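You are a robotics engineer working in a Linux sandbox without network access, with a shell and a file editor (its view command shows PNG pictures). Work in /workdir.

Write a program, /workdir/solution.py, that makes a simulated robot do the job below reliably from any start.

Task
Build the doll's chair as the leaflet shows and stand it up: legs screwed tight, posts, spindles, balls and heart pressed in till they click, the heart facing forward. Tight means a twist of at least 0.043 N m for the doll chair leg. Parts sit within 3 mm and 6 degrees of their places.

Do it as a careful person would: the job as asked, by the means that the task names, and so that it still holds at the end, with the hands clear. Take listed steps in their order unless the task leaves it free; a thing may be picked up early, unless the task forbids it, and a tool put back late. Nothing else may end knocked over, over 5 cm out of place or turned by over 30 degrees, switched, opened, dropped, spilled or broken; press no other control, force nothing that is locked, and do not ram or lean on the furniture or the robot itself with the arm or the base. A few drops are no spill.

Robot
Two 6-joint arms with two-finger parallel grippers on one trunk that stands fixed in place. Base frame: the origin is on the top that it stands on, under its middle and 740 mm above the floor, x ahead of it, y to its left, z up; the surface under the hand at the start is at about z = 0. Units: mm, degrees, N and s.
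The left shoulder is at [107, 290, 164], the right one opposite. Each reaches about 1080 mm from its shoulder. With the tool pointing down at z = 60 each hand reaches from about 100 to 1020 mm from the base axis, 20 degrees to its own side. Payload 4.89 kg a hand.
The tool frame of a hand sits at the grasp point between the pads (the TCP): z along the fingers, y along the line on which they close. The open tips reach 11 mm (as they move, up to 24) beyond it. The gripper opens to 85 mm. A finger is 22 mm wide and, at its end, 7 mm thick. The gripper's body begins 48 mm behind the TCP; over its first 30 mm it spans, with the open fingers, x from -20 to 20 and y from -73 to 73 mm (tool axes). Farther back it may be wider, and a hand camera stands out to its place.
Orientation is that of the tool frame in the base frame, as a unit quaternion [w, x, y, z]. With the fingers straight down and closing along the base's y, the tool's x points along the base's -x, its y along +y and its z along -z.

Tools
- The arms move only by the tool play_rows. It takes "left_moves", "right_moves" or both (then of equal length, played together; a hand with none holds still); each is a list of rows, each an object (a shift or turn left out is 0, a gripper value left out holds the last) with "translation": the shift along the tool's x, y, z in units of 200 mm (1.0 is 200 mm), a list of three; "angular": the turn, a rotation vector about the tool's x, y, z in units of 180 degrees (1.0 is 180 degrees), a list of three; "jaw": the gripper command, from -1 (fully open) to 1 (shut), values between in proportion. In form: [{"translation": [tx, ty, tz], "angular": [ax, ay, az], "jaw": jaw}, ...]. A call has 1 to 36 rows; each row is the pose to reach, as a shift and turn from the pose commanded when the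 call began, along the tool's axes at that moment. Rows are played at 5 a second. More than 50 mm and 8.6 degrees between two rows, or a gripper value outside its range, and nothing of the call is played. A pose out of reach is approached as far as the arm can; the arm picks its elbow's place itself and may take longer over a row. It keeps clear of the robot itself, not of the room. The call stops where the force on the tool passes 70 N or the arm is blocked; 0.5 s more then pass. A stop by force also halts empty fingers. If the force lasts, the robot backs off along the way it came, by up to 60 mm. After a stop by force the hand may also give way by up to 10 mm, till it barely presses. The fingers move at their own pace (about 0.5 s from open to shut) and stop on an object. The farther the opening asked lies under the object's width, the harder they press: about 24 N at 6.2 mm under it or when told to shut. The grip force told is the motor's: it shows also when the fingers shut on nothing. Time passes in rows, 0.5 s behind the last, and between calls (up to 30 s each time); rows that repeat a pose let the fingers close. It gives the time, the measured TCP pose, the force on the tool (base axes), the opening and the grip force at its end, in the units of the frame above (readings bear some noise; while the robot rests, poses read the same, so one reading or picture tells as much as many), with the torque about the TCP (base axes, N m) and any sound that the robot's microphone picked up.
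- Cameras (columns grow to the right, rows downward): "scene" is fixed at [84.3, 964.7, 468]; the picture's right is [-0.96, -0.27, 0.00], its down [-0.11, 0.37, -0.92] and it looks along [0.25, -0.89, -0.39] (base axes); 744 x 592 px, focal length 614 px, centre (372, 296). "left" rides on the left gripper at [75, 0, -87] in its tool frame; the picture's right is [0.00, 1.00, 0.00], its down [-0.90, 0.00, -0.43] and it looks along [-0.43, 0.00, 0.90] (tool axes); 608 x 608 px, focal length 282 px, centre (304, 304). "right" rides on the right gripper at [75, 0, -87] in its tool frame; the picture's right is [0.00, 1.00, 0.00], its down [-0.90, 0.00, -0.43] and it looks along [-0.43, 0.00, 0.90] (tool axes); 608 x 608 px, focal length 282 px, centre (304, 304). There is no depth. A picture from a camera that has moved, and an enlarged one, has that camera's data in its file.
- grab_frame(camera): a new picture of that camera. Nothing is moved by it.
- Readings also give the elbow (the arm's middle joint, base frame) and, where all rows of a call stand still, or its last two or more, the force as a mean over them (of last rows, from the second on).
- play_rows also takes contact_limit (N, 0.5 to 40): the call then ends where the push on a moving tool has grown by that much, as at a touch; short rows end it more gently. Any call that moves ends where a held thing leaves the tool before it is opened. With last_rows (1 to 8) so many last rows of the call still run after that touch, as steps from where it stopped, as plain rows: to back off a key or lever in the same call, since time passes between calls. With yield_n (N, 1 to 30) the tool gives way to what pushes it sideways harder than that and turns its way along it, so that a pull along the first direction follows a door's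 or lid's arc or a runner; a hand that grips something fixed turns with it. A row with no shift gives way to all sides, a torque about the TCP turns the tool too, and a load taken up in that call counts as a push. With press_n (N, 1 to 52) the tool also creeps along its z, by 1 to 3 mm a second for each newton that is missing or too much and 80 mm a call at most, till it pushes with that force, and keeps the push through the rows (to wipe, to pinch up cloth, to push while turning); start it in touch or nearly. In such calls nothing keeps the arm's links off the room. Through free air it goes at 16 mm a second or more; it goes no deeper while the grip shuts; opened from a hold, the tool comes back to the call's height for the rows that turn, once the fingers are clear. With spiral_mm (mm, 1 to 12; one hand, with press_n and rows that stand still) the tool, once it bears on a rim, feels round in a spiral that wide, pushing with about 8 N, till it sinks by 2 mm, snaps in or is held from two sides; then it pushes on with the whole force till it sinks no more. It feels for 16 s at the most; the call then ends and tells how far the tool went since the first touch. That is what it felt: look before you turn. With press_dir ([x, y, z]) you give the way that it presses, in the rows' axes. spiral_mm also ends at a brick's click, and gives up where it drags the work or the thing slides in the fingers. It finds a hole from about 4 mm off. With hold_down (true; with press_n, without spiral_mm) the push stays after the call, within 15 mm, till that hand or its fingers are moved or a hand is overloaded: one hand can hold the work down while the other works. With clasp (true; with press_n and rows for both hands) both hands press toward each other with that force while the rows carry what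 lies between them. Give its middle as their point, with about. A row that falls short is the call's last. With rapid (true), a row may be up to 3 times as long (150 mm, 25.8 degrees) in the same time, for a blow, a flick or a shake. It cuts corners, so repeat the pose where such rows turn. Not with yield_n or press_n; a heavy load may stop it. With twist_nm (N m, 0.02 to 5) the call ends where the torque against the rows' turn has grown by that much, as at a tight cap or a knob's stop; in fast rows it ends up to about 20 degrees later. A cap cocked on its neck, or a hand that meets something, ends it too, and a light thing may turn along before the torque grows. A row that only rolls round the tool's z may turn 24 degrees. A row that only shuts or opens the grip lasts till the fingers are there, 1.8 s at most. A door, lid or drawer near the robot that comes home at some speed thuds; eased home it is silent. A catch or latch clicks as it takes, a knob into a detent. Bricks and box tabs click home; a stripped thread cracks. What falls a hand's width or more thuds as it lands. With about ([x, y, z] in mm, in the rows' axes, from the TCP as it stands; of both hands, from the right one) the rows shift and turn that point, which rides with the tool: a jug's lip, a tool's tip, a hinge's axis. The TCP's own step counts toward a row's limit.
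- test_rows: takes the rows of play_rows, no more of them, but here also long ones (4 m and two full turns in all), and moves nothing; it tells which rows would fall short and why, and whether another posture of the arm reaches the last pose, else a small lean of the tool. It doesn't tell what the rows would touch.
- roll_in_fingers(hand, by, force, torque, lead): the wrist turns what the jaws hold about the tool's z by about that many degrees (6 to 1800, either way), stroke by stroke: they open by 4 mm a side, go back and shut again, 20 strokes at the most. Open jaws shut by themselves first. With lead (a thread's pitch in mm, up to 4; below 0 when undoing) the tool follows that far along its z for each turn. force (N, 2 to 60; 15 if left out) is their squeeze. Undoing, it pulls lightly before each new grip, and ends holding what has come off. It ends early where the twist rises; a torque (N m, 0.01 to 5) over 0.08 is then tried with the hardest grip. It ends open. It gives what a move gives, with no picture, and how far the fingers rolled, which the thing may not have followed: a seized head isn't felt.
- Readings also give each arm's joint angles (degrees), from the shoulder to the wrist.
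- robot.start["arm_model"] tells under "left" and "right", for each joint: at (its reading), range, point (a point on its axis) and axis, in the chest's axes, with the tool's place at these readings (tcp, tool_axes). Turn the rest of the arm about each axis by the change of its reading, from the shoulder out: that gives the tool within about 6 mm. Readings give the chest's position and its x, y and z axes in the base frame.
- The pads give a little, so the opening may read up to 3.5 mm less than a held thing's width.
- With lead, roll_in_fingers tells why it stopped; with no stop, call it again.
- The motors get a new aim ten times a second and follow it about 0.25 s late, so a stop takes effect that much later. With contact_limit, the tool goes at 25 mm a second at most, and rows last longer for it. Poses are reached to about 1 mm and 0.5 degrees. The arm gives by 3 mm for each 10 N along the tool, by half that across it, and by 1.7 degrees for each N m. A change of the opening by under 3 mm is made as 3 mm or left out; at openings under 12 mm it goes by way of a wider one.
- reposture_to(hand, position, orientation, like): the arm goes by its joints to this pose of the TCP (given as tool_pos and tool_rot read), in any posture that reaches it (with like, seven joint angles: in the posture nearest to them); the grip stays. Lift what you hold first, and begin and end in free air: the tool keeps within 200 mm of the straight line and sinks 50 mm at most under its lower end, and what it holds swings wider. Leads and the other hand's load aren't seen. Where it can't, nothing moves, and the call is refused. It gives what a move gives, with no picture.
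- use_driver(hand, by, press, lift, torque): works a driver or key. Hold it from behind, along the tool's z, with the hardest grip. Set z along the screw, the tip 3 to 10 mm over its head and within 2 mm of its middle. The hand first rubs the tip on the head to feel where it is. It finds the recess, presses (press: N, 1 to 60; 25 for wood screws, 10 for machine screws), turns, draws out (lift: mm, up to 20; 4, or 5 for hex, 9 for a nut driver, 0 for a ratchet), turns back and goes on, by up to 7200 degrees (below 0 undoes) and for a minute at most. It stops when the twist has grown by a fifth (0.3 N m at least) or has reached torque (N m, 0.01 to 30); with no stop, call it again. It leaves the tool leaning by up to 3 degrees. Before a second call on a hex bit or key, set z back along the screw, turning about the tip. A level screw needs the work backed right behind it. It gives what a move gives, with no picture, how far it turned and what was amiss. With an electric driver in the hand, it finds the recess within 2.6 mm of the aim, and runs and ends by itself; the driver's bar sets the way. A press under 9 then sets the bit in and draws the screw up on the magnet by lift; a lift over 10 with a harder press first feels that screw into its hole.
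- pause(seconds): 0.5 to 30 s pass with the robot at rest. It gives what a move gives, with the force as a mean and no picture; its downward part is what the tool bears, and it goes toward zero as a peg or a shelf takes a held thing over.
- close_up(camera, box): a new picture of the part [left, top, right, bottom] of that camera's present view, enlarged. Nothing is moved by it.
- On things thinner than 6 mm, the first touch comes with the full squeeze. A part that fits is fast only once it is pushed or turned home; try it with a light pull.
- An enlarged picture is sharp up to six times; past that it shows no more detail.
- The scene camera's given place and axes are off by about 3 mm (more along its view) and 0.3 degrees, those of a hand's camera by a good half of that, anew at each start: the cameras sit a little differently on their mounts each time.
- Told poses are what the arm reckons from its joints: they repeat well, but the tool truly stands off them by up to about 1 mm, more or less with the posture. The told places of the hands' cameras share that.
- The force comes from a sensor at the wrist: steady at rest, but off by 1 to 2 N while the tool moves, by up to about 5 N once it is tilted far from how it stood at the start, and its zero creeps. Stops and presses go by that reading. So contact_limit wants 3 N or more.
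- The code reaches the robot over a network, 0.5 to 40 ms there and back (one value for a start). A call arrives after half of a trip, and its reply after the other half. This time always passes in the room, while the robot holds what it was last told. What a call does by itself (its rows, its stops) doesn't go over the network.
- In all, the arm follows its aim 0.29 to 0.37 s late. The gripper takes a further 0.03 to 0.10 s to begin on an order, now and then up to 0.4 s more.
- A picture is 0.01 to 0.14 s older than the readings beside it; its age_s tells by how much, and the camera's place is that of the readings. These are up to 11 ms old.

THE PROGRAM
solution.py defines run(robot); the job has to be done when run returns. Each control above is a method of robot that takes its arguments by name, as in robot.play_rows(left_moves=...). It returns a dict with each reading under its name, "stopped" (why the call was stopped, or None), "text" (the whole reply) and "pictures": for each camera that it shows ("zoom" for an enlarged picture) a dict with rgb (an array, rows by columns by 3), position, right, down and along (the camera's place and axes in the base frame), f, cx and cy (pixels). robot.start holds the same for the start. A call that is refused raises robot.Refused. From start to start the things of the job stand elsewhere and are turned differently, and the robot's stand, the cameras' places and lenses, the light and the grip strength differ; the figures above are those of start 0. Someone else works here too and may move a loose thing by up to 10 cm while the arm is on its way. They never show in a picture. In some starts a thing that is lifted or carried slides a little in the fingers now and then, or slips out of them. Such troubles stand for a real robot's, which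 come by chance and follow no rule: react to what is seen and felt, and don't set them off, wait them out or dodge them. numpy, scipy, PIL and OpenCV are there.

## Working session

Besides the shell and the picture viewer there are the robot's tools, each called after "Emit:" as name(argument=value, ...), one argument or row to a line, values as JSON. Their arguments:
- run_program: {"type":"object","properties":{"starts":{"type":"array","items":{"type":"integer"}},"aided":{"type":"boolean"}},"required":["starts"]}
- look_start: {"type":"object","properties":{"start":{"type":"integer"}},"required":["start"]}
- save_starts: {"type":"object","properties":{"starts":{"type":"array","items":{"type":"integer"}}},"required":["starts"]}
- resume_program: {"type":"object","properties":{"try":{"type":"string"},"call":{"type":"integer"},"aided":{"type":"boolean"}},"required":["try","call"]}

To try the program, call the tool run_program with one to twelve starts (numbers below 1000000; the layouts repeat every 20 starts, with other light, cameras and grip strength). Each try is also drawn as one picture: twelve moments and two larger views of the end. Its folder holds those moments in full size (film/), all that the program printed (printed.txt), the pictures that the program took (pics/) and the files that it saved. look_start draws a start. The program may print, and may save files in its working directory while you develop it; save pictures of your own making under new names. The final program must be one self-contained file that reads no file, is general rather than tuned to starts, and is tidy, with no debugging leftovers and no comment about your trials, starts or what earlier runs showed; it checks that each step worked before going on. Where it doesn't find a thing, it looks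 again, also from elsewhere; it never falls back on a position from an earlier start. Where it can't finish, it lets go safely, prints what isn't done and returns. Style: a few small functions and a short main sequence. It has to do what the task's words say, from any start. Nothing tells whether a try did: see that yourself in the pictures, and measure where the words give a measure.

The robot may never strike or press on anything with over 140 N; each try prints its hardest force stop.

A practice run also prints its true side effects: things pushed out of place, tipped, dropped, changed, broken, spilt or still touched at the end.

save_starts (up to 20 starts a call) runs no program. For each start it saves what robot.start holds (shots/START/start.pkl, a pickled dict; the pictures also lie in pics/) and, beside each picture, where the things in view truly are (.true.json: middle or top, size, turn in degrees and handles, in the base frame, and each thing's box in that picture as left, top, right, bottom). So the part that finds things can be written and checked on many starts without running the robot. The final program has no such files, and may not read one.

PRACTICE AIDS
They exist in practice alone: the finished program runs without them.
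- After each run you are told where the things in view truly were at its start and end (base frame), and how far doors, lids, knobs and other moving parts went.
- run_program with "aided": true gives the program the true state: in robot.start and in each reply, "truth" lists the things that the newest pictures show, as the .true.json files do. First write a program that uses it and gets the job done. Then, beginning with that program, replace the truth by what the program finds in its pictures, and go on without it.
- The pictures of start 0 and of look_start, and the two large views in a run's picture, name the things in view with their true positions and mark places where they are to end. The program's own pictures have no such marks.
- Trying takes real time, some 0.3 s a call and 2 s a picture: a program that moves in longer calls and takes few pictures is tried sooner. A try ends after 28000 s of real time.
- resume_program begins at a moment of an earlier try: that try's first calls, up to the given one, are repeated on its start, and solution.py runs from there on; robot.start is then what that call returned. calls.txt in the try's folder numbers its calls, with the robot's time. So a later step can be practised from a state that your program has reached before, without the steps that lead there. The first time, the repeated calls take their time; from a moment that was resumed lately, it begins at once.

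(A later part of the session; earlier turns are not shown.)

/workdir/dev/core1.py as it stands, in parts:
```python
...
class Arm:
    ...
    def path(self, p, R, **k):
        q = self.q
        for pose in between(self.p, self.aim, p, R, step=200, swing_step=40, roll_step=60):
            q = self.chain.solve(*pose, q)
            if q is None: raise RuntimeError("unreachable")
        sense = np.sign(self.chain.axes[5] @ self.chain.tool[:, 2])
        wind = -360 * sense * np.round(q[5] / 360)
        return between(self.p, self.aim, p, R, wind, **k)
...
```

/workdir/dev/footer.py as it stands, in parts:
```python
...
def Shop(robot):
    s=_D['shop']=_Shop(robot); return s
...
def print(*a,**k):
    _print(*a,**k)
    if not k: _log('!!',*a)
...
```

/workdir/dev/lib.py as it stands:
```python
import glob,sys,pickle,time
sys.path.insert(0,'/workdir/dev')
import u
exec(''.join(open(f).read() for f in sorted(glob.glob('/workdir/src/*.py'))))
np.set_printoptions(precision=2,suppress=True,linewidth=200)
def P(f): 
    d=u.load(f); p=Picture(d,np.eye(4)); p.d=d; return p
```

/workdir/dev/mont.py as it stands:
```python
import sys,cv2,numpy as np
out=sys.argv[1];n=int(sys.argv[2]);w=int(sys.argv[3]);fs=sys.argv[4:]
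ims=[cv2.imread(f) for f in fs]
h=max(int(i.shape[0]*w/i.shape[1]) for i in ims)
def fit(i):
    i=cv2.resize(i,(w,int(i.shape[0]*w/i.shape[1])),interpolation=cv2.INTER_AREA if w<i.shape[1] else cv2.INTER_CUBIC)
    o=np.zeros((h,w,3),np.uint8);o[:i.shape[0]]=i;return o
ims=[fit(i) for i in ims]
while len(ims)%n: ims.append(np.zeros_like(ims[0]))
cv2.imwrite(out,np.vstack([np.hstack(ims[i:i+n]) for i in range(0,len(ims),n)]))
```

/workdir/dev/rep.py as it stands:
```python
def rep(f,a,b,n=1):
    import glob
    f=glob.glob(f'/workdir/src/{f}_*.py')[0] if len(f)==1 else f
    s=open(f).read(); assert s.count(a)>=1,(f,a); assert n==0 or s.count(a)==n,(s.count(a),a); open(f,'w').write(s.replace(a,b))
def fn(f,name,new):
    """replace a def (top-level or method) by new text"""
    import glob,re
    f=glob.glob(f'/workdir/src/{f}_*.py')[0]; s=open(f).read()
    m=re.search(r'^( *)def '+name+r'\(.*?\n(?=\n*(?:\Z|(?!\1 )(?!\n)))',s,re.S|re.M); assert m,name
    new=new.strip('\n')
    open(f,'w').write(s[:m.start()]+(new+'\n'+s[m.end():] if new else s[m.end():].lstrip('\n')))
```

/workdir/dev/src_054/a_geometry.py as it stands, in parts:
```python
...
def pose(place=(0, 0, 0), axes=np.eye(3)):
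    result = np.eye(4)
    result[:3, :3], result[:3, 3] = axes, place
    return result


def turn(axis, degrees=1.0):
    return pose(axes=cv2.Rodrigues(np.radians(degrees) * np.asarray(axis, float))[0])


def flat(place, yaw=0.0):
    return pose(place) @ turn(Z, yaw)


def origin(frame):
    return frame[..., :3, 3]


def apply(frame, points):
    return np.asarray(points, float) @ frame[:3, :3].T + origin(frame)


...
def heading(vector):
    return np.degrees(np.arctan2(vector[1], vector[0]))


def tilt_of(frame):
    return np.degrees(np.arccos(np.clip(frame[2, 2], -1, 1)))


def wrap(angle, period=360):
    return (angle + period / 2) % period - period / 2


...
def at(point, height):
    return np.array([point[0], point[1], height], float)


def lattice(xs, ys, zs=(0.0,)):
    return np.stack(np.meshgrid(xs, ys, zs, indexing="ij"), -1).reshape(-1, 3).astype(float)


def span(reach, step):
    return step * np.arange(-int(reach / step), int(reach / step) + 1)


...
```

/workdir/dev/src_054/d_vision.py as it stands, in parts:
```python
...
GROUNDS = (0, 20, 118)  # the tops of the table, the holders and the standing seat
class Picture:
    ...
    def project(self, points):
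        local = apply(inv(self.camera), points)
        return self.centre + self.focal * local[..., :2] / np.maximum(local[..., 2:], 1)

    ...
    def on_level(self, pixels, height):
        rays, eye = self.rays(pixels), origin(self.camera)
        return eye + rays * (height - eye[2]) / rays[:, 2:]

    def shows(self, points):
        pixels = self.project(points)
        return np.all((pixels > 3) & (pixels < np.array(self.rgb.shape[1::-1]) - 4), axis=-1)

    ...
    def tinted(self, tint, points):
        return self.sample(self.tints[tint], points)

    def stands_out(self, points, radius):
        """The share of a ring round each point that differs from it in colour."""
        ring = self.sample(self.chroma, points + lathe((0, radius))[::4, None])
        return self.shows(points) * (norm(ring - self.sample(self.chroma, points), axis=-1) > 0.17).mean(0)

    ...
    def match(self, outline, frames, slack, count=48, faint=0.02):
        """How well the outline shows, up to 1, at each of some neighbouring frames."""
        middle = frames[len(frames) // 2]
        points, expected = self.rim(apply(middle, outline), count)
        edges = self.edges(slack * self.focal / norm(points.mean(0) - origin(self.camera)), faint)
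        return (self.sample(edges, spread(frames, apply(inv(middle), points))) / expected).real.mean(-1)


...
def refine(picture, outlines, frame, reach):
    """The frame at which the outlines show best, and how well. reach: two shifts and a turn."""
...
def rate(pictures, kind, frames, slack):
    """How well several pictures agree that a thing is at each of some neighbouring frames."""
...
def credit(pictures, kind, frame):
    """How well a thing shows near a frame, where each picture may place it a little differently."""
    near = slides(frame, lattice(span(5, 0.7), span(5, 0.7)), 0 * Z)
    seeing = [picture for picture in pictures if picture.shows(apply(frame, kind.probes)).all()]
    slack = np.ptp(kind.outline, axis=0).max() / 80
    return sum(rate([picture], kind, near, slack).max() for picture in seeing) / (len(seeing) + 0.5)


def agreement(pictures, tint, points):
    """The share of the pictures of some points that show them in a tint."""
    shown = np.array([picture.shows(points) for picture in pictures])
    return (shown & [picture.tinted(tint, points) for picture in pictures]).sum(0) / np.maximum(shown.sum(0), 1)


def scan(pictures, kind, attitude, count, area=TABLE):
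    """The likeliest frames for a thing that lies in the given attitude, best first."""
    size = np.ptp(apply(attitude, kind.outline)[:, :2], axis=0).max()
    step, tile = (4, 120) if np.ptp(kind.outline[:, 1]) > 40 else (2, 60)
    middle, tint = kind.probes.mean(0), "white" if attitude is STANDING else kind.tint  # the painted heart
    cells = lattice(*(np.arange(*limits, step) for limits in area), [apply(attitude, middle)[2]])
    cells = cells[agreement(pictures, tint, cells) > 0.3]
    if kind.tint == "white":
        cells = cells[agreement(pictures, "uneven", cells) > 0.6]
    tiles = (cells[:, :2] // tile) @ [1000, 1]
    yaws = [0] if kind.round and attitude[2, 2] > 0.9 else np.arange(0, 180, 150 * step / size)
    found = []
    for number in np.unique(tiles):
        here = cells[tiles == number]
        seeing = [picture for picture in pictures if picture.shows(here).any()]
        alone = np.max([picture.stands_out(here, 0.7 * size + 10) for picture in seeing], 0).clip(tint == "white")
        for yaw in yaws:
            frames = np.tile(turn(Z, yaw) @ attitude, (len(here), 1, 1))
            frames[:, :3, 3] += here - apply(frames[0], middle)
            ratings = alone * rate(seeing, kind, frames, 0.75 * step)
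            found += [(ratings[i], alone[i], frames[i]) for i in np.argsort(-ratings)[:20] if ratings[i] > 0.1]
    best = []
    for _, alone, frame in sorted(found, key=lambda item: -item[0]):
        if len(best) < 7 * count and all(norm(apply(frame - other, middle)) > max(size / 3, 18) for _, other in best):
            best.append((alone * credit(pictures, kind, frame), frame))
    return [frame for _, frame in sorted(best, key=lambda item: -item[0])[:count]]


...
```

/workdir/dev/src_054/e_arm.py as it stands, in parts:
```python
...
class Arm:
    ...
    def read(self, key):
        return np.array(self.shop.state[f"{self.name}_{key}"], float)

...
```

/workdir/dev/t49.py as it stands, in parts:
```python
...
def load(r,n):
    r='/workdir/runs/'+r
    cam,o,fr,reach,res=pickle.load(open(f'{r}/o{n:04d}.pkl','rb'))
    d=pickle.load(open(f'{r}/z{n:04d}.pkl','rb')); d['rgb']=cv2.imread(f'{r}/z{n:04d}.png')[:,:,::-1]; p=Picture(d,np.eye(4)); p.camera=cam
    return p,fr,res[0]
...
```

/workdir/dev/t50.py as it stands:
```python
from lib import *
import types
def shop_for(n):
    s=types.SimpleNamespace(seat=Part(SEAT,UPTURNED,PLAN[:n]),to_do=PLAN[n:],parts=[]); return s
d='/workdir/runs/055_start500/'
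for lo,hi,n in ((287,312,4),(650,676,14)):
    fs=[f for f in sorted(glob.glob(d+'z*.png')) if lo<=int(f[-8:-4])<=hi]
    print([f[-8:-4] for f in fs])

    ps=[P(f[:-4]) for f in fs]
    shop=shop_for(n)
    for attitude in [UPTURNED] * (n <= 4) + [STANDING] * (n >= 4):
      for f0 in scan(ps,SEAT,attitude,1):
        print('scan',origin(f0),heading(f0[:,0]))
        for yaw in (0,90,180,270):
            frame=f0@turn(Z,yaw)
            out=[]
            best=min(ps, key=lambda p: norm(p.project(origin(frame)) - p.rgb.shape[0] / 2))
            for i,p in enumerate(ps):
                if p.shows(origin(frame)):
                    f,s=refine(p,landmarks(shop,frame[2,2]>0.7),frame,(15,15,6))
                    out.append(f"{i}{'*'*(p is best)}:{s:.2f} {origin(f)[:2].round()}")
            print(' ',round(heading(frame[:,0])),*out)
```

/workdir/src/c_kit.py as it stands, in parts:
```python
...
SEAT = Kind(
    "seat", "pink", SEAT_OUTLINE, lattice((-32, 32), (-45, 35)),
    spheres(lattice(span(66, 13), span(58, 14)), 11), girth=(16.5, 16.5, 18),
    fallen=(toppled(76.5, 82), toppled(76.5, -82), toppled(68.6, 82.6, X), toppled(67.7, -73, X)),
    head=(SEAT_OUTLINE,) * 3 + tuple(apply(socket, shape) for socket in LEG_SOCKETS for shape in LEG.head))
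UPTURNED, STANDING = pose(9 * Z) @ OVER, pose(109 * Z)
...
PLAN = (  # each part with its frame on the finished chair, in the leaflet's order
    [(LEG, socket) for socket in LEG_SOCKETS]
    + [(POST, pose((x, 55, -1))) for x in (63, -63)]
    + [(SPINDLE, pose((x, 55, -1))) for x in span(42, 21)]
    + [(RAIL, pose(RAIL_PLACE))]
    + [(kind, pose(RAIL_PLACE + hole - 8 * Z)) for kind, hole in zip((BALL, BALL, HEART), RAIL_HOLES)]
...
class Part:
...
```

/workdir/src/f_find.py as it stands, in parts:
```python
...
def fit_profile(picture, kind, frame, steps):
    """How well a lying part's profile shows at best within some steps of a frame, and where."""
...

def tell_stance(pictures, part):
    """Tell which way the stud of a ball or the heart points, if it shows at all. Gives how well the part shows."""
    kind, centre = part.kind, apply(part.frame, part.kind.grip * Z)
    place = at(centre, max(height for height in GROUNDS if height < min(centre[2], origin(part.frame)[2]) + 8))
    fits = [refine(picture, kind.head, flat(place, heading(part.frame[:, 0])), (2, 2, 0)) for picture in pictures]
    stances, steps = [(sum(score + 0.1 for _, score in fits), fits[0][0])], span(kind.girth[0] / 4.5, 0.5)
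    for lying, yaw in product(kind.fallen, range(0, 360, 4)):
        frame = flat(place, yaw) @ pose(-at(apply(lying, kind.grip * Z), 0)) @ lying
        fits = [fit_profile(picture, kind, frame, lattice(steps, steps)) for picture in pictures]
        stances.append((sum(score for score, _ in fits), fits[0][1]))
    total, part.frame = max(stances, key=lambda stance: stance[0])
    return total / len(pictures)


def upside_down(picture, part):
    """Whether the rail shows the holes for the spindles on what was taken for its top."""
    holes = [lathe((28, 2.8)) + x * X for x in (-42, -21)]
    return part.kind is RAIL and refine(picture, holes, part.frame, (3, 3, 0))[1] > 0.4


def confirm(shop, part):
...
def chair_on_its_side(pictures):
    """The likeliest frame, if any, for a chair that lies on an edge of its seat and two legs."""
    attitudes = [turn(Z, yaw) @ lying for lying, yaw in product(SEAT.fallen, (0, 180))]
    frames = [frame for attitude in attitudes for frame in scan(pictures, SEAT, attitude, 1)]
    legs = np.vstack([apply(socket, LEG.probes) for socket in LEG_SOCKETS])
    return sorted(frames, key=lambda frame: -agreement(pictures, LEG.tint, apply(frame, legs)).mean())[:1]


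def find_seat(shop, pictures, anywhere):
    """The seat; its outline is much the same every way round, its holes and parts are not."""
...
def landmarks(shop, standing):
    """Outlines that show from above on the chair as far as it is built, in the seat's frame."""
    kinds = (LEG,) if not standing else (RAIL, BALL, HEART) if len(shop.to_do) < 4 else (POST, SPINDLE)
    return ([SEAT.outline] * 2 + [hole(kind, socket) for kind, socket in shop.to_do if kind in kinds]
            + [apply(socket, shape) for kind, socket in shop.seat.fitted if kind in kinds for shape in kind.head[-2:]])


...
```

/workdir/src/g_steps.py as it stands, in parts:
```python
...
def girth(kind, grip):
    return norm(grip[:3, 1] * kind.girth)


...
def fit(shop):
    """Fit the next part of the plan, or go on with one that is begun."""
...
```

View /workdir/dev/m.jpg

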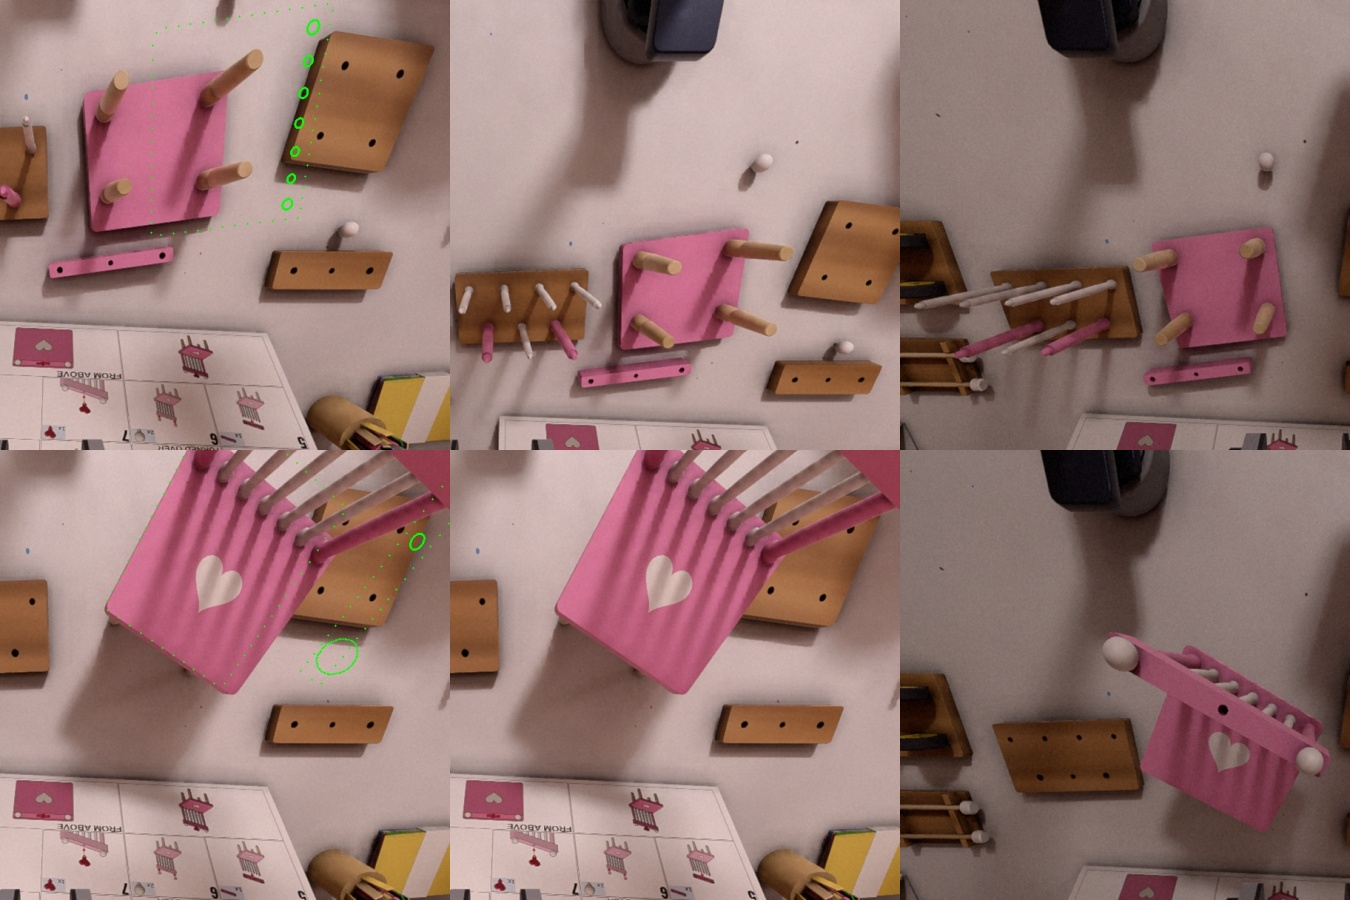

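```bash
cd /workdir/dev; sed -i 's/    fs=fs\[:4\]+fs\[8:12\]//' t50.py; python3 t50.py | cut -c1-260; python3 - <<'EOF'
import pickle
d=pickle.load(open('/workdir/runs/055_start500/z0656.pkl','rb'))
for t in d['truth']: print(t)
EOF
ls -d /workdir/runs/0[45]*/ | wc -l; ls /workdir/runs/0[45]*/survey*.pkl | wc -l
```

```text
['0288', '0289', '0291', '0292', '0294', '0295', '0297', '0298', '0301', '0302', '0304', '0305', '0307', '0308', '0310', '0311']
scan [284.94  84.75   9.  ] 98.68421052631578
  99 1*:0.45 [285.  82.] 3:0.50 [286.  83.] 5:0.49 [286.  83.] 7:0.50 [287.  83.] 8:0.43 [283.  86.] 10:0.42 [285.  86.] 12:0.41 [284.  85.] 14:0.39 [285.  85.]
  9 1*:0.19 [293.  76.] 3:0.20 [293.  91.] 5:0.16 [294.  93.] 7:0.19 [293.  91.] 8:0.17 [293.  98.] 10:0.22 [294.  96.] 12:0.24 [292.  92.] 14:0.16 [294.  79.]
  -81 1*:0.36 [267.  80.] 3:0.43 [268.  81.] 5:0.42 [269.  81.] 7:0.45 [269.  81.] 8:0.20 [270.  88.] 10:0.36 [267.  83.] 12:0.35 [266.  82.] 14:0.34 [267.  83.]
  -171 1*:0.23 [288.  80.] 3:0.24 [294.  77.] 5:0.20 [294.  77.] 7:0.26 [295.  77.] 8:0.16 [284.  86.] 10:0.18 [288.  85.] 12:0.18 [297.  76.] 14:0.17 [289.  83.]
scan [303.02 115.59 109.  ] 94.73684210526316
  95 1:0.09 [293. 121.] 3:0.11 [300. 102.] 5*:0.10 [304. 100.] 7:0.11 [312. 103.] 8:0.12 [309.  97.] 10:0.11 [309. 118.] 12:0.12 [299. 104.] 14:0.15 [312. 115.]
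  -175 1:0.12 [314. 109.] 3:0.10 [309. 130.] 5*:0.08 [311. 109.] 7:0.09 [316. 109.] 8:0.15 [288. 117.] 10:0.14 [291. 104.] 12:0.16 [302. 100.] 14:0.16 [322. 110.]
  -85 1:0.08 [294. 131.] 3:0.12 [290. 102.] 5*:0.11 [304. 101.] 7:0.12 [296. 109.] 8:0.17 [309.  98.] 10:0.13 [297. 105.] 12:0.15 [309. 118.] 14:0.14 [299. 126.]
  5 1:0.09 [295.  96.] 3:0.09 [304. 115.] 5*:0.09 [300. 130.] 7:0.08 [296. 120.] 8:0.14 [299. 101.] 10:0.16 [315. 113.] 12:0.12 [317. 107.] 14:0.14 [298. 102.]
['0652', '0653', '0655', '0656', '0658', '0659', '0661', '0662', '0665', '0666', '0668', '0669', '0671', '0672', '0674', '0675']
scan [271.54 110.26 109.  ] 63.1578947368421
  63 1:0.17 [274. 111.] 3:0.13 [275. 111.] 5*:0.30 [275. 111.] 7:0.13 [271. 113.] 8:0.35 [272. 113.] 10:0.11 [273. 114.] 12:0.17 [273. 112.] 14:0.10 [273. 112.]
  153 1:0.16 [263. 109.] 3:0.15 [268. 123.] 5*:0.14 [270. 122.] 7:0.14 [260. 110.] 8:0.16 [260. 111.] 10:0.12 [262. 111.] 12:0.13 [261. 110.] 14:0.11 [270. 123.]
  -117 1:0.15 [274. 111.] 3:0.17 [271. 113.] 5*:0.16 [289. 102.] 7:0.15 [274. 111.] 8:0.18 [271. 113.] 10:0.12 [280. 108.] 12:0.14 [265. 118.] 14:0.11 [273. 112.]
  -27 1:0.13 [266. 115.] 3:0.15 [263. 108.] 5*:0.21 [285. 113.] 7:0.12 [275. 119.] 8:0.19 [285. 117.] 10:0.13 [260. 126.] 12:0.17 [285. 114.] 14:0.13 [283. 122.]
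{'name': 'doll chair seat', 'centre': [273.0, 112.0, 109.0], 'size': [152.0, 136.0, 18.0], 'yaw': 61.0, 'tilt': 0, 'foot_top_z': [100.0, 118.0]}
{'name': 'chair top rail', 'centre': [225.0, 139.0, 252.0], 'size': [152.0, 16.0, 28.0], 'yaw': -119.0, 'tilt': 0, 'foot_top_z': [238.0, 266.0]}
{'name': 'doll chair leg', 'centre': [341.0, 137.0, 55.0], 'size': [19.0, 19.0, 110.0], 'yaw': -89.0, 'tilt': 0, 'foot_top_z': [0.0, 110.0]}
{'name': 'doll chair leg', 'centre': [273.0, 175.0, 55.0], 'size': [19.0, 19.0, 110.0], 'yaw': -104.0, 'tilt': 0, 'foot_top_z': [0.0, 110.0]}
{'name': 'doll chair leg', 'centre': [288.0, 41.0, 55.0], 'size': [19.0, 19.0, 110.0], 'yaw': -59.0, 'tilt': 0, 'foot_top_z': [0.0, 110.0]}
{'name': 'doll chair leg', 'centre': [220.0, 79.0, 55.0], 'size': [19.0, 19.0, 110.0], 'yaw': -74.0, 'tilt': 0, 'foot_top_z': [0.0, 110.0]}
{'name': 'chair back post', 'centre': [194.0, 84.0, 179.0], 'size': [15.0, 15.0, 142.0], 'yaw': 62.0, 'tilt': 0, 'foot_top_z': [108.0, 250.0]}
{'name': 'chair back post', 'centre': [255.0, 194.0, 179.0], 'size': [15.0, 15.0, 142.0], 'yaw': -117.0, 'tilt': 0, 'foot_top_z': [108.0, 250.0]}
{'name': 'chair spindle', 'centre': [225.0, 139.0, 177.0], 'size': [11.0, 11.0, 138.0], 'yaw': 137.0, 'tilt': 0, 'foot_top_z': [108.0, 246.0]}
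{'name': 'chair spindle', 'centre': [245.0, 176.0, 177.0], 'size': [11.0, 11.0, 138.0], 'yaw': 107.0, 'tilt': 0, 'foot_top_z': [108.0, 246.0]}
{'name': 'chair spindle', 'centre': [235.0, 157.0, 177.0], 'size': [11.0, 11.0, 138.0], 'yaw': 92.0, 'tilt': 0, 'foot_top_z': [108.0, 246.0]}
{'name': 'chair spindle', 'centre': [214.0, 120.0, 177.0], 'size': [11.0, 11.0, 138.0], 'yaw': 92.0, 'tilt': 0, 'foot_top_z': [108.0, 246.0]}
{'name': 'chair spindle', 'centre': [204.0, 102.0, 177.0], 'size': [11.0, 11.0, 138.0], 'yaw': 92.0, 'tilt': 0, 'foot_top_z': [108.0, 246.0]}
{'name': 'chair ball finial', 'centre': [255.0, 195.0, 271.0], 'size': [18.0, 18.0, 26.0], 'yaw': 10.0, 'tilt': 0, 'foot_top_z': [258.0, 284.0]}
{'name': 'chair ball finial', 'centre': [195.0, 84.0, 271.0], 'size': [18.0, 18.0, 26.0], 'yaw': -18.0, 'tilt': 0, 'foot_top_z': [258.0, 284.0]}
{'name': 'wooden heart', 'centre': [336.0, 470.0, 19.0], 'size': [32.0, 12.0, 38.0], 'yaw': -177.0, 'tilt': 0, 'foot_top_z': [0.0, 38.0]}
43
108
```

```bash
cd /workdir/dev; cat > sets.py <<'EOF'
from lib import *
import re,os,types
def surveys(pattern='0[45]*'):
    for d in sorted(glob.glob(f'/workdir/runs/{pattern}/')):
        if not os.path.exists(d+'log.txt'): continue
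        log=open(d+'log.txt').read()
        if 'calibrated' not in log: continue
        corr={'left':np.eye(4),'right':np.eye(4)}; n=0; last=0; trouble=False
        for l in log.split('\n'):
            m=re.match(r'\[(\d+)\|\d+\] (\S+)',l)
            if not m: continue
            k=int(m[1])
            if m[2]=='calibrated':
                a,b=[eval(x) for x in re.findall(r'\[[^\]|]*\]',l)]; corr={**corr,l.split()[2]:pose(a)@turn(b)}; last=k
            elif m[2]=='DONE': n=int(l.split()[2]); last=k; trouble=False
            elif m[2]=='!!': last=k; trouble=True
            elif m[2]=='survey':
                fs=[]
                for f in sorted(glob.glob(d+'z*.pkl')):
                    if last<int(f[-8:-4])<=k:
                        p=pickle.load(open(f,'rb'))
                        if abs(p['position'][2]-517)>6 or abs(p['cy']-547)>8: break
                        fs.append(f[:-4])
                if fs: yield dict(name=d.split('/')[-2]+f':{k}',files=fs[:16],corr=corr,n=n,anywhere=trouble)
                last=k
def load(s):
    fs=s['files']; hands=[pickle.load(open(f+'.pkl','rb'))['hand'] for f in fs]; ps=[]
    for h in('right','left'):
        for f in [f for f,x in zip(fs,hands) if x==h][:-4]:
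            d=u.load(f); p=Picture(d,s['corr'][h]); p.d=d; ps.append(p)
    truth={}
    for p in ps:
        for t in p.d['truth'] or []: truth[t['name'],tuple(t['centre'])]=t
    return ps,list(truth.values())
def shop_for(n):
    s=Shop.__new__(Shop); s.seat=Part(SEAT,UPTURNED,PLAN[:n]); s.parts=[]; s.holders={}; s.earlier=[]; return s
EOF
cat > t51.py <<'EOF'
from sets import *
import lib
from multiprocessing import Pool
def job(s):
    ps,T=load(s); t=[t for t in T if 'seat' in t['name']]
    if not t: return
    t=t[0]; shop=shop_for(s['n']); t0=time.time()
    scores=[]; r0=lib.refine
    def rf(*a): r=r0(*a); scores.append(r[1]); return r
    lib.refine=rf
    find_seat(shop,ps,s['anywhere']); lib.refine=r0
    f=shop.seat.frame
    return f"{s['name']} n={s['n']} {len(ps)}p err={norm(origin(f)-t['centre']):.0f} yaw={wrap(heading(f[:,0])-t['yaw']):.0f} tilt={t['tilt']} {np.sort(scores)[::-1][:3]} {time.time()-t0:.0f}s"
if __name__=='__main__':
    S=list(surveys()); print(len(S))
    with Pool(2) as p:
        for r in p.imap(job,S):
            if r: print(r,flush=True)
EOF
OMP_NUM_THREADS=1 timeout 560 python3 t51.py > o1.txt; cat o1.txt | cut -c1-100
```

```text
83
047_start211:28 n=0 8p err=3 yaw=0 tilt=180 [0.48 0.29 0.28] 6s
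047_start211:323 n=4 8p err=1 yaw=-1 tilt=180 [0.55 0.45 0.21] 18s
047_start213:28 n=0 8p err=5 yaw=0 tilt=180 [0.45 0.24 0.24] 5s
047_start214:28 n=0 8p err=2 yaw=1 tilt=180 [0.63 0.31 0.3 ] 7s
047_start214:342 n=4 8p err=2 yaw=0 tilt=180 [0.57 0.49 0.21] 19s
047_start216:28 n=0 8p err=2 yaw=0 tilt=180 [0.5  0.38 0.28] 5s
047_start216:333 n=4 8p err=1 yaw=-1 tilt=180 [0.53 0.46 0.26] 17s
047_start217:54 n=0 8p err=2 yaw=-0 tilt=180 [0.56 0.41 0.31] 5s
047_start217:354 n=4 8p err=1 yaw=0 tilt=180 [0.57 0.25 0.2 ] 12s
047_start217:477 n=6 8p err=0 yaw=-0 tilt=0 [0.51 0.17 0.16] 10s
047_start217:622 n=10 8p err=0 yaw=1 tilt=0 [0.41 0.12 0.12] 14s
047_start217:668 n=10 8p err=0 yaw=1 tilt=0 [0.42 0.12 0.12] 13s
047_start217:714 n=10 8p err=0 yaw=1 tilt=0 [0.41 0.13 0.12] 13s
047_start217:760 n=10 8p err=0 yaw=1 tilt=0 [0.4  0.13 0.11] 13s
047_start217:806 n=10 8p err=0 yaw=1 tilt=0 [0.39 0.12 0.11] 12s
047_start217:852 n=10 8p err=0 yaw=1 tilt=0 [0.4  0.12 0.11] 14s
047_start218:28 n=0 8p err=2 yaw=0 tilt=180 [0.51 0.36 0.31] 5s
047_start218:326 n=4 8p err=0 yaw=1 tilt=180 [0.51 0.41 0.22] 13s
053_start300:28 n=0 8p err=5 yaw=0 tilt=180 [0.44 0.24 0.22] 5s
053_start300:324 n=4 8p err=1 yaw=-0 tilt=180 [0.54 0.45 0.22] 26s
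053_start301:28 n=0 8p err=1 yaw=-0 tilt=180 [0.47 0.31 0.3 ] 9s
053_start301:327 n=4 8p err=1 yaw=0 tilt=180 [0.53 0.44 0.19] 30s
053_start302:28 n=0 8p err=1 yaw=-1 tilt=180 [0.5  0.37 0.29] 9s
053_start302:329 n=4 8p err=2 yaw=-0 tilt=180 [0.51 0.43 0.21] 30s
053_start303:28 n=0 8p err=4 yaw=-0 tilt=180 [0.5  0.36 0.28] 9s
053_start303:325 n=4 8p err=1 yaw=-0 tilt=180 [0.52 0.44 0.2 ] 28s
053_start303:378 n=4 8p err=1 yaw=-0 tilt=180 [0.52 0.44 0.39] 47s
053_start303:786 n=14 8p err=0 yaw=0 tilt=0 [0.45 0.2  0.17] 12s
053_start303:925 n=14 8p err=1 yaw=-0 tilt=0 [0.46 0.19 0.18] 15s
053_start311:28 n=0 8p err=2 yaw=-0 tilt=180 [0.51 0.38 0.29] 10s
053_start311:329 n=4 8p err=1 yaw=0 tilt=180 [0.5  0.42 0.21] 28s
053_start313:28 n=0 8p err=3 yaw=0 tilt=180 [0.44 0.32 0.29] 8s
053_start313:342 n=4 8p err=15 yaw=-0 tilt=180 [0.29 0.26 0.26] 21s
054_start404:28 n=0 8p err=2 yaw=0 tilt=180 [0.62 0.46 0.28] 10s
054_start404:326 n=4 8p err=3 yaw=-0 tilt=180 [0.53 0.43 0.21] 30s
054_start405:28 n=0 8p err=3 yaw=1 tilt=180 [0.45 0.33 0.25] 9s
054_start405:329 n=4 8p err=2 yaw=-0 tilt=180 [0.54 0.45 0.25] 31s
054_start405:382 n=4 8p err=1 yaw=-0 tilt=82 [0.43] 20s
054_start405:427 n=4 8p err=2 yaw=0 tilt=180 [0.47 0.26 0.2 ] 46s
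054_start405:599 n=4 8p err=1 yaw=-0 tilt=0 [0.65 0.18 0.17] 58s
054_start405:866 n=4 8p err=1 yaw=-0 tilt=0 [0.63 0.19 0.17] 59s
054_start406:28 n=0 8p err=2 yaw=0 tilt=180 [0.47 0.34 0.29] 9s
054_start406:329 n=4 8p err=1 yaw=0 tilt=180 [0.54 0.46 0.22] 30s
054_start407:28 n=0 8p err=2 yaw=0 tilt=180 [0.58 0.31 0.3 ] 9s
054_start407:328 n=4 8p err=2 yaw=-0 tilt=180 [0.51 0.22 0.19] 20s
054_start408:28 n=0 8p err=3 yaw=-0 tilt=180 [0.5  0.37 0.3 ] 9s
054_start408:335 n=4 8p err=1 yaw=-0 tilt=180 [0.54 0.38 0.2 ] 30s
054_start409:28 n=0 8p err=2 yaw=-0 tilt=180 [0.62 0.45 0.3 ] 9s
054_start409:321 n=4 8p err=1 yaw=0 tilt=180 [0.59 0.5  0.27] 21s
054_start410:28 n=0 8p err=2 yaw=-1 tilt=180 [0.54 0.41 0.27] 9s
054_start410:333 n=4 8p err=0 yaw=0 tilt=180 [0.54 0.47 0.19] 29s
054_start412:28 n=0 8p err=2 yaw=-0 tilt=180 [0.43 0.27 0.26] 10s
054_start412:333 n=4 8p err=1 yaw=-0 tilt=180 [0.48 0.22 0.2 ] 30s
054_start415:28 n=0 8p err=4 yaw=-0 tilt=180 [0.61 0.47 0.29] 9s
054_start415:326 n=4 8p err=1 yaw=0 tilt=180 [0.53 0.25 0.23] 20s
054_start417:28 n=0 8p err=1 yaw=-0 tilt=180 [0.55 0.39 0.31] 9s
054_start417:330 n=4 8p err=1 yaw=-0 tilt=180 [0.55 0.22 0.21] 20s
054_start419:28 n=0 8p err=3 yaw=-0 tilt=180 [0.54 0.42 0.26] 10s
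```

```bash
cd /workdir/dev; pkill -f t51.py; cat > t52.py <<'EOF'
from sets import *
for s in surveys('05*'):
  if s['name'] in sys.argv[1:]:
    ps,T=load(s); t=[t for t in T if 'seat' in t['name']][0]; shop=shop_for(s['n']); print(s['name'],t['centre'],t['yaw'])
    att=UPTURNED if t['tilt']>90 else STANDING
    true=flat(at(t['centre'],0),t['yaw'])@att
    print(' true credit',credit(ps,SEAT,true), rate(ps,SEAT,np.array([true]),3))
    for f0 in scan(ps,SEAT,att,3): print(' scan',origin(f0),heading(f0[:,0]),credit(ps,SEAT,f0), rate(ps,SEAT,np.array([f0]),3))
    for f0 in scan(ps,SEAT,att,1)+[true]:
        for yaw in (0,90,180,270):
            frame=f0@turn(Z,yaw); out=[]
            best=min(ps, key=lambda p: norm(p.project(origin(frame)) - p.rgb.shape[0] / 2))
            for i,p in enumerate(ps):
                if p.shows(origin(frame)):
                    L=landmarks(shop,frame[2,2]>0.7)
                    f,sc=refine(p,L,frame,(15,15,6))
                    out.append(f"{i}{'*'*(p is best)}:{sc:.2f} {origin(f)[:2].round()} {np.mean([p.shows(apply(frame,l)).mean() for l in L]):.2f}")
            print(' ',round(heading(frame[:,0])),*out)
EOF
python3 t52.py 055_start500:322 055_start500:678 053_start313:342
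```

```text
053_start313:342 [398.0, 291.0, 9.0] 86.0
 true credit 0.24602471549646465 [0.31]
 scan [400.21 265.     9.  ] 177.6315789473684 0.23798197272432825 [0.33]
 scan [400.69 307.05   9.  ] 7.894736842105263 0.1409587004050749 [0.18]
  178 1:0.19 [410. 278.] 0.75 3*:0.26 [410. 279.] 1.00 5:0.17 [398. 278.] 0.88 7:0.18 [406. 280.] 1.00
  88 1:0.19 [395. 258.] 0.79 3*:0.29 [402. 276.] 1.00 5:0.20 [384. 276.] 1.00 7:0.17 [405. 271.] 1.00
  -2 1:0.18 [407. 262.] 0.71 3*:0.25 [402. 272.] 1.00 5:0.19 [398. 273.] 0.86 7:0.19 [401. 268.] 1.00
  -92 1:0.14 [394. 274.] 0.83 3*:0.26 [385. 277.] 1.00 5:0.14 [390. 272.] 0.97 7:0.18 [397. 271.] 1.00
  86 1:0.32 [402. 288.] 0.65 3*:0.51 [402. 289.] 0.88 5:0.51 [397. 291.] 1.00 7:0.52 [398. 290.] 1.00
  -4 1:0.14 [405. 277.] 0.68 3*:0.23 [410. 280.] 0.90 5:0.19 [404. 297.] 0.89 7:0.20 [406. 297.] 1.00
  -94 1:0.28 [384. 289.] 0.65 3*:0.43 [384. 290.] 0.95 5:0.45 [379. 292.] 0.97 7:0.43 [380. 291.] 1.00
  176 1:0.19 [410. 278.] 0.75 3*:0.26 [410. 279.] 1.00 5:0.17 [405. 283.] 0.93 7:0.18 [405. 281.] 1.00
055_start500:322 [284.0, 85.0, 9.0] 97.0
 true credit 0.34751308904722245 [0.42]
 scan [288.94  48.75   9.  ] 98.68421052631578 0.19189170114688003 [0.29]
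 scan [288.34  95.01   9.  ] 3.9473684210526323 0.1891472228500094 [0.25]
 scan [340.83  66.71   9.  ] 75.0 0.16187186281586652 [0.2]
  99 1*:0.17 [285.  56.] 1.00 3:0.16 [296.  62.] 1.00 4:0.14 [285.  65.] 1.00 6:0.12 [290.  37.] 1.00
  9 1*:0.23 [290.  64.] 1.00 3:0.24 [295.  59.] 1.00 4:0.18 [292.  63.] 1.00 6:0.17 [291.  66.] 1.00
  -81 1*:0.11 [283.  38.] 1.00 3:0.21 [290.  55.] 1.00 4:0.12 [282.  33.] 1.00 6:0.15 [289.  43.] 1.00
  -171 1*:0.14 [294.  56.] 1.00 3:0.14 [289.  63.] 1.00 4:0.12 [289.  38.] 1.00 6:0.11 [297.  43.] 1.00
  97 1*:0.51 [283.  84.] 1.00 3:0.57 [284.  84.] 1.00 4:0.49 [283.  85.] 1.00 6:0.53 [285.  85.] 1.00
  7 1*:0.19 [286.  86.] 1.00 3:0.21 [290.  92.] 1.00 4:0.17 [286.  86.] 1.00 6:0.21 [293.  95.] 1.00
  -83 1*:0.36 [266.  81.] 1.00 3:0.41 [266.  82.] 1.00 4:0.40 [265.  83.] 1.00 6:0.46 [267.  82.] 1.00
  -173 1*:0.24 [286.  82.] 1.00 3:0.25 [292.  77.] 1.00 4:0.17 [289.  81.] 1.00 6:0.18 [293.  78.] 1.00
055_start500:678 [273.0, 112.0, 109.0] 61.0
 true credit 0.32914470215127867 [0.44]
 scan [271.54 110.26 109.  ] 63.1578947368421 0.23233561766094926 [0.35]
 scan [219.89  26.85 109.  ] 55.26315789473684 0.04711790447556456 [0.12]
  63 1:0.20 [272. 112.] 0.55 3*:0.16 [269. 113.] 0.21 4:0.46 [273. 113.] 1.00 6:0.16 [273. 112.] 0.21
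  153 1:0.16 [275. 102.] 0.79 3*:0.15 [266. 124.] 0.58 4:0.18 [277. 102.] 1.00 6:0.12 [262. 109.] 0.57
  -117 1:0.17 [272. 112.] 0.88 3*:0.18 [272. 112.] 0.93 4:0.22 [274. 111.] 0.99 6:0.15 [280. 108.] 0.93
  -27 1:0.13 [265. 116.] 0.35 3*:0.14 [258. 110.] 0.57 4:0.20 [262. 109.] 0.92 6:0.14 [259. 126.] 0.57
  61 1:0.20 [272. 112.] 0.47 3*:0.18 [272. 112.] 0.21 4:0.46 [273. 113.] 1.00 6:0.16 [273. 112.] 0.25
  151 1:0.16 [275. 102.] 0.79 3*:0.15 [266. 124.] 0.57 4:0.18 [277. 102.] 1.00 6:0.11 [262. 109.] 0.57
  -119 1:0.17 [272. 112.] 0.88 3*:0.18 [272. 112.] 0.93 4:0.22 [274. 112.] 0.93 6:0.14 [281. 107.] 0.93
  -29 1:0.13 [265. 116.] 0.33 3*:0.14 [258. 110.] 0.57 4:0.20 [262. 109.] 0.90 6:0.13 [263. 124.] 0.57
```

```bash
cd /workdir/dev; cat > t53.py <<'EOF'
from sets import *
for s in surveys('05*'):
  if s['name'] in sys.argv[1:]:
    ps,T=load(s); t=[t for t in T if 'seat' in t['name']][0]
    true=flat(at(t['centre'],0),t['yaw'])@UPTURNED; mid=SEAT.probes.mean(0)
    c=apply(true,mid); here=np.array([[4*round(c[0]/4),4*round(c[1]/4),9]])+lattice((-4,0,4),(-4,0,4))
    print(s['name'],c,agreement(ps,'pink',here), np.max([p.stands_out(here,116) for p in ps],0))
    for yaw in np.arange(0,180,150*4/152):
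        if abs(yaw-t['yaw'])<5:
            frames=np.tile(turn(Z,yaw)@UPTURNED,(9,1,1)); frames[:,:3,3]+=here-apply(frames[0],mid)
            print(yaw,rate(ps,SEAT,frames,3))
    print([p.tinted('pink',apply(true,SEAT.probes)).astype(int) for p in ps if p.shows(c)])
EOF
python3 t53.py 055_start500:322 053_start313:342
```

```text
053_start313:342 [393.01 291.35   9.  ] [1. 1. 1. 1. 1. 1. 1. 1. 1.] [1. 1. 1. 1. 1. 1. 1. 1. 1.]
82.89473684210526 [0.24 0.21 0.18 0.29 0.26 0.23 0.24 0.24 0.22]
86.84210526315789 [0.2  0.24 0.18 0.25 0.3  0.23 0.2  0.24 0.17]
90.78947368421052 [0.2  0.2  0.19 0.21 0.23 0.22 0.21 0.2  0.18]
[array([0, 0, 1, 1]), array([0, 0, 1, 1]), array([1, 1, 1, 1]), array([1, 1, 1, 1])]
055_start500:322 [279.04  84.39   9.  ] [1. 1. 1. 1. 1. 1. 1. 1. 1.] [0.89 0.89 0.89 0.89 0.89 0.89 1.   0.89 1.  ]
94.73684210526315 [0.27 0.28 0.32 0.3  0.31 0.3  0.18 0.2  0.19]
98.68421052631578 [0.26 0.35 0.32 0.33 0.33 0.3  0.13 0.19 0.18]
[array([0, 1, 1, 1]), array([1, 1, 1, 1]), array([1, 1, 0, 1]), array([1, 1, 1, 1])]
```

```bash
cd /workdir/dev; cp -r ../src src_055; cat > e.py <<'EOF'
from rep import *
fn('f','tell_stance','''
def tell_stance(pictures, part):
    """Tell which way the stud of a ball or the heart points, if it shows at all. Gives how well the part shows."""
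    kind, centre = part.kind, apply(part.frame, part.kind.grip * Z)
    ground = max(height for height in GROUNDS if height < min(centre[2], origin(part.frame)[2]) + 8)

    def on_sightline(attitude):
        middle = apply(attitude, kind.grip * Z)
        return pose(pictures[0].on_level(pictures[0].project([centre]), ground + middle[2])[0] - middle) @ attitude

    standing = on_sightline(turn(Z, heading(part.frame[:, 0])))
    fits = [refine(picture, kind.head, standing, (2, 2, 0)) for picture in pictures]
    stances, steps = [(sum(score + 0.1 for _, score in fits), fits[0][0])], span(kind.girth[0] / 4.5, 0.5)
    for lying, yaw in product(kind.fallen, range(0, 360, 4)):
        frame = on_sightline(turn(Z, yaw) @ lying)
        fits = [fit_profile(picture, kind, frame, lattice(steps, steps)) for picture in pictures]
        stances.append((sum(score for score, _ in fits), fits[0][1]))
    total, part.frame = max(stances, key=lambda stance: stance[0])
    return total / len(pictures)
''')
fn('f','find_seat','''
def seat_places(shop, pictures):
    """Frames at which the seat may be; its outline is much the same every way round."""
    fitted, last = len(shop.seat.fitted), shop.seat.frame
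    for attitude in [UPTURNED] * (fitted <= 4) + [STANDING] * (fitted >= 4):
        yield flat(at(origin(last), 0), heading(last[:, 0])) @ attitude
        for frame, yaw in product(scan(pictures, SEAT, attitude, 2), (0, 90, 180, 270)):
            yield frame @ turn(Z, yaw)


def find_seat(shop, pictures, anywhere):
    """The seat, by its outline, its holes and the parts on it."""
    frames, fits = list(seat_places(shop, pictures)), []
    for frame in frames + (chair_on_its_side(pictures) if anywhere and len(shop.seat.fitted) == 4 else []):
        outlines = landmarks(shop, frame[2, 2] > 0.7)
        points = apply(frame, np.vstack(outlines))
        picture = max(pictures, key=lambda p: p.shows(points).mean() - norm(origin(p.camera - frame)) / 2000)
        fits.append(refine(picture, outlines, frame, (15, 15, 6)))
    frame, score = max(fits, key=lambda fit: fit[1])
    if score > 0.28:
        shop.seat.frame = frame
        shop.parts.append(shop.seat)
''')
rep('d','''    best = []
    for _, alone, frame in sorted(found, key=lambda item: -item[0]):
        if len(best) < 7 * count and all(norm(apply(frame - other, middle)) > max(size / 3, 18) for _, other in best):''','''    best, spacing = [], 18 if kind is SEAT else max(size / 3, 18)
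    for _, alone, frame in sorted(found, key=lambda item: -item[0]):
        if len(best) < 7 * count and all(norm(apply(frame - other, middle)) > spacing for _, other in best):''')
EOF
python3 e.py; grep -l tell_stance t*.py; sed -i "s/S=list(surveys())/S=[s for s in surveys() if s['n']>4 and not '217:[678]' in s['name'] and s['name'][-7:-2] not in('217:7','217:8') or s['anywhere'] and s['n']==4 or s['name'] in('055_start500:322','053_start313:342','055_start500:28','053_start313:28','054_start412:28')]/" t51.py; OMP_NUM_THREADS=1 timeout 560 python3 t51.py > o1.txt; cat o1.txt | cut -c1-100
```

```text
t45.py
t46.py
27
047_start217:477 n=6 8p err=1 yaw=-0 tilt=0 [0.53 0.25 0.18] 33s
047_start217:622 n=10 8p err=1 yaw=1 tilt=0 [0.44 0.19 0.13] 40s
047_start217:668 n=10 8p err=1 yaw=1 tilt=0 [0.43 0.19 0.14] 38s
053_start303:378 n=4 8p err=1 yaw=-0 tilt=180 [0.41 0.35 0.21] 65s
053_start303:786 n=14 8p err=1 yaw=0 tilt=0 [0.49 0.26 0.25] 22s
053_start303:925 n=14 8p err=0 yaw=-1 tilt=0 [0.5  0.22 0.21] 20s
053_start313:28 n=0 8p err=2 yaw=1 tilt=180 [0.48 0.48 0.27] 15s
053_start313:342 n=4 8p err=1 yaw=0 tilt=180 [0.52 0.43 0.2 ] 34s
054_start405:382 n=4 8p err=1 yaw=-0 tilt=82 [0.43 0.07 0.02] 22s
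054_start405:427 n=4 8p err=1 yaw=0 tilt=180 [0.49 0.49 0.42] 68s
054_start405:599 n=4 8p err=0 yaw=-0 tilt=0 [0.82 0.49 0.19] 68s
054_start405:866 n=4 8p err=0 yaw=-0 tilt=0 [0.82 0.5  0.19] 64s
054_start412:28 n=0 8p err=4 yaw=-0 tilt=180 [0.44 0.43 0.29] 15s
054_start419:583 n=11 8p err=2 yaw=0 tilt=0 [0.39 0.39 0.17] 39s
054_start419:650 n=11 8p err=2 yaw=0 tilt=0 [0.39 0.21 0.14] 45s
054_start419:721 n=11 8p err=2 yaw=0 tilt=0 [0.4  0.23 0.15] 50s
054_start419:779 n=11 8p err=2 yaw=0 tilt=0 [0.39 0.39 0.15] 47s
054_start419:839 n=11 8p err=2 yaw=0 tilt=0 [0.39 0.28 0.15] 51s
054_start419:903 n=11 8p err=2 yaw=0 tilt=0 [0.38 0.38 0.15] 50s
054_start419:964 n=11 8p err=1 yaw=0 tilt=0 [0.39 0.26 0.14] 49s
054_start419:1024 n=11 8p err=2 yaw=0 tilt=0 [0.39 0.28 0.15] 51s
055_start500:28 n=0 8p err=1 yaw=0 tilt=180 [0.5  0.42 0.36] 19s
055_start500:322 n=4 8p err=1 yaw=0 tilt=180 [0.49 0.41 0.24] 58s
055_start500:365 n=4 8p err=1 yaw=0 tilt=180 [0.49 0.4  0.24] 78s
055_start500:678 n=14 8p err=1 yaw=0 tilt=0 [0.46 0.46 0.2 ] 26s
```

```bash
cd /workdir/dev; pkill -f t51.py; cat t46.py | head -40; grep -H ' stance ' /workdir/runs/0[45]*/log.txt | cut -c15-140 | head -40
```

```text
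from lib import *
import os
r='/workdir/runs/052_start77'
def pic(n,corr):
    d=pickle.load(open(f'{r}/z{n:04d}.pkl','rb')); d['rgb']=cv2.imread(f'{r}/z{n:04d}.png')[:,:,::-1]; return Picture(d,corr[d['hand']=='right'])
corr=[c for _,c in pickle.load(open('/workdir/runs/051_start77/state0074.pkl','rb'))['arms']]
zs=sorted(int(f[-8:-4]) for f in glob.glob(r+'/z*.png')); fs=[]
for n in (46,224,399,1083):
    ns=[z for z in zs if z<=n][-4:]; res=pickle.load(open(f'{r}/o{ns[0]:04d}.pkl','rb'))[4]
    part=Part(HEART if n==224 else BALL,res[0]); ps=[pic(k,corr) for k in ns]; print(ns,res[1],tell_stance(ps,part),tilt_of(part.frame)); fs+=[f'{r}/z{k:04d}.png' for k in ns]
os.system('python3 mont.py m.jpg 4 300 '+' '.join(fs))
052_start77/log.txt:[46|1173]  stance 4 169 err=[ 0.3 -0.1 -0.1] dyaw=0.0 tilt=169
052_start77/log.txt:[224|1545]  stance 4 0 err=[ 0.3 -0.3  0. ] dyaw=-2.6 tilt=0
052_start77/log.txt:[399|1992]  stance 4 146 err=[-246.   554.7    4.3] dyaw=0.0 tilt=79
052_start77/log.txt:[1083|3541]  stance 4 101 err=[-212.4  553.6    1.8] dyaw=0.0 tilt=79
054_start419/log.txt:[900|2171]  stance 0.53 4 146 err=[13.8 -1.  -0.7] dyaw=0.0 tilt=0
055_start500/log.txt:[365|758]  stance 0.53 4 64 err=[15.   0.3 -8.7] dyaw=-2.0 tilt=0
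```

```bash
cd /workdir/dev; cat > t54.py <<'EOF'
from sets import *
from multiprocessing import Pool
def pic(r,n):
    d=u.load(f'{r}/z{n:04d}'); log=open(r+'/log.txt').read()
    if 'calibrated' not in log: log=open('/workdir/runs/050_start77/log.txt').read() if 0 else ''
    c=np.eye(4)
    for l in log.split('\n'):
        if 'calibrated '+d['hand'] in l: a,b=[eval(x) for x in re.findall(r'\[[^\]|]*\]',l)]; c=pose(a)@turn(b)
    if 'start77' in r: c=[c for _,c in pickle.load(open('/workdir/runs/051_start77/state0074.pkl','rb'))['arms']][d['hand']=='right']
    p=Picture(d,c); p.d=d; return p
def multi(a):
    r,n,k=a; r='/workdir/runs/'+r; zs=sorted(int(f[-8:-4]) for f in glob.glob(r+'/z*.png'))
    ns=[z for z in zs if z<=n][-4:]; res=pickle.load(open(f'{r}/o{ns[0]:04d}.pkl','rb'))[4]
    part=Part(globals()[k],res[0]); s=tell_stance([pic(r,x) for x in ns],part); return f'{a} {s:.2f} {tilt_of(part.frame):.0f} {origin(part.frame)}'
def single(a):
    r,n,k,t=a; res=pickle.load(open(f'{r}/o{n:04d}.pkl','rb'))[4]
    part=Part(globals()[k],res[0]); s=tell_stance([pic(r,n)],part); return f'{r[-12:]} {n} {k} {s:.2f} got {tilt_of(part.frame):.0f} true {t}'
if __name__=='__main__':
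    with Pool(2) as p:
        print(*p.map(multi,[('052_start77',46,'BALL'),('052_start77',224,'HEART'),('052_start77',399,'BALL'),('052_start77',1083,'BALL'),('054_start419',900,'BALL'),('055_start500',365,'HEART')]),sep='\n',flush=True)
        jobs=[]
        for f in sorted(glob.glob('/workdir/runs/05*/log.txt')):
            prev=None
            for l in open(f):
                m=re.match(r'\[(\d+)\|\d+\]  sight confirm . (ball|heart)  s=.*err=\[(.*)\].*tilt=(\d+)',l)
                if m and int(m[1])-1!=prev and norm(np.array(m[3].split(),float))<15:
                    jobs.append((f[:-8],int(m[1]),m[2].upper(),int(m[4])))
                if m: prev=int(m[1])
        print(len(jobs))
        for r in p.imap(single,jobs): print(r,flush=True)
EOF
OMP_NUM_THREADS=1 timeout 500 python3 t54.py > o2.txt; head -7 o2.txt; wc -l o2.txt; grep got o2.txt | grep -v 'got 0 true 0'
```

```text
('052_start77', 46, 'BALL') 0.90 169 [443.72  74.45  25.69]
('052_start77', 224, 'HEART') 0.46 64 [390.67 182.81  22.  ]
('052_start77', 399, 'BALL') 0.39 146 [ 87.1  612.99  23.09]
('052_start77', 1083, 'BALL') 0.38 101 [139.24 609.38  12.24]
('054_start419', 900, 'BALL') 0.53 146 [180.93 148.35  23.09]
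('055_start500', 365, 'HEART') 0.52 64 [359.1 470.3   2. ]
153
160 o2.txt
/050_start77 63 BALL 0.87 got 67 true 67
/050_start77 97 BALL 0.69 got 79 true 79
/050_start77 118 BALL 0.93 got 67 true 67
/050_start77 171 BALL 0.64 got 169 true 66
/051_start77 113 BALL 0.90 got 169 true 169
/051_start77 268 BALL 0.87 got 169 true 169
/051_start77 532 BALL 0.26 got 0 true 67
/051_start77 629 BALL 0.24 got 0 true 67
/051_start77 701 BALL 0.24 got 0 true 67
/052_start77 39 BALL 0.94 got 169 true 169
054_start419 892 BALL 0.59 got 146 true 0
```

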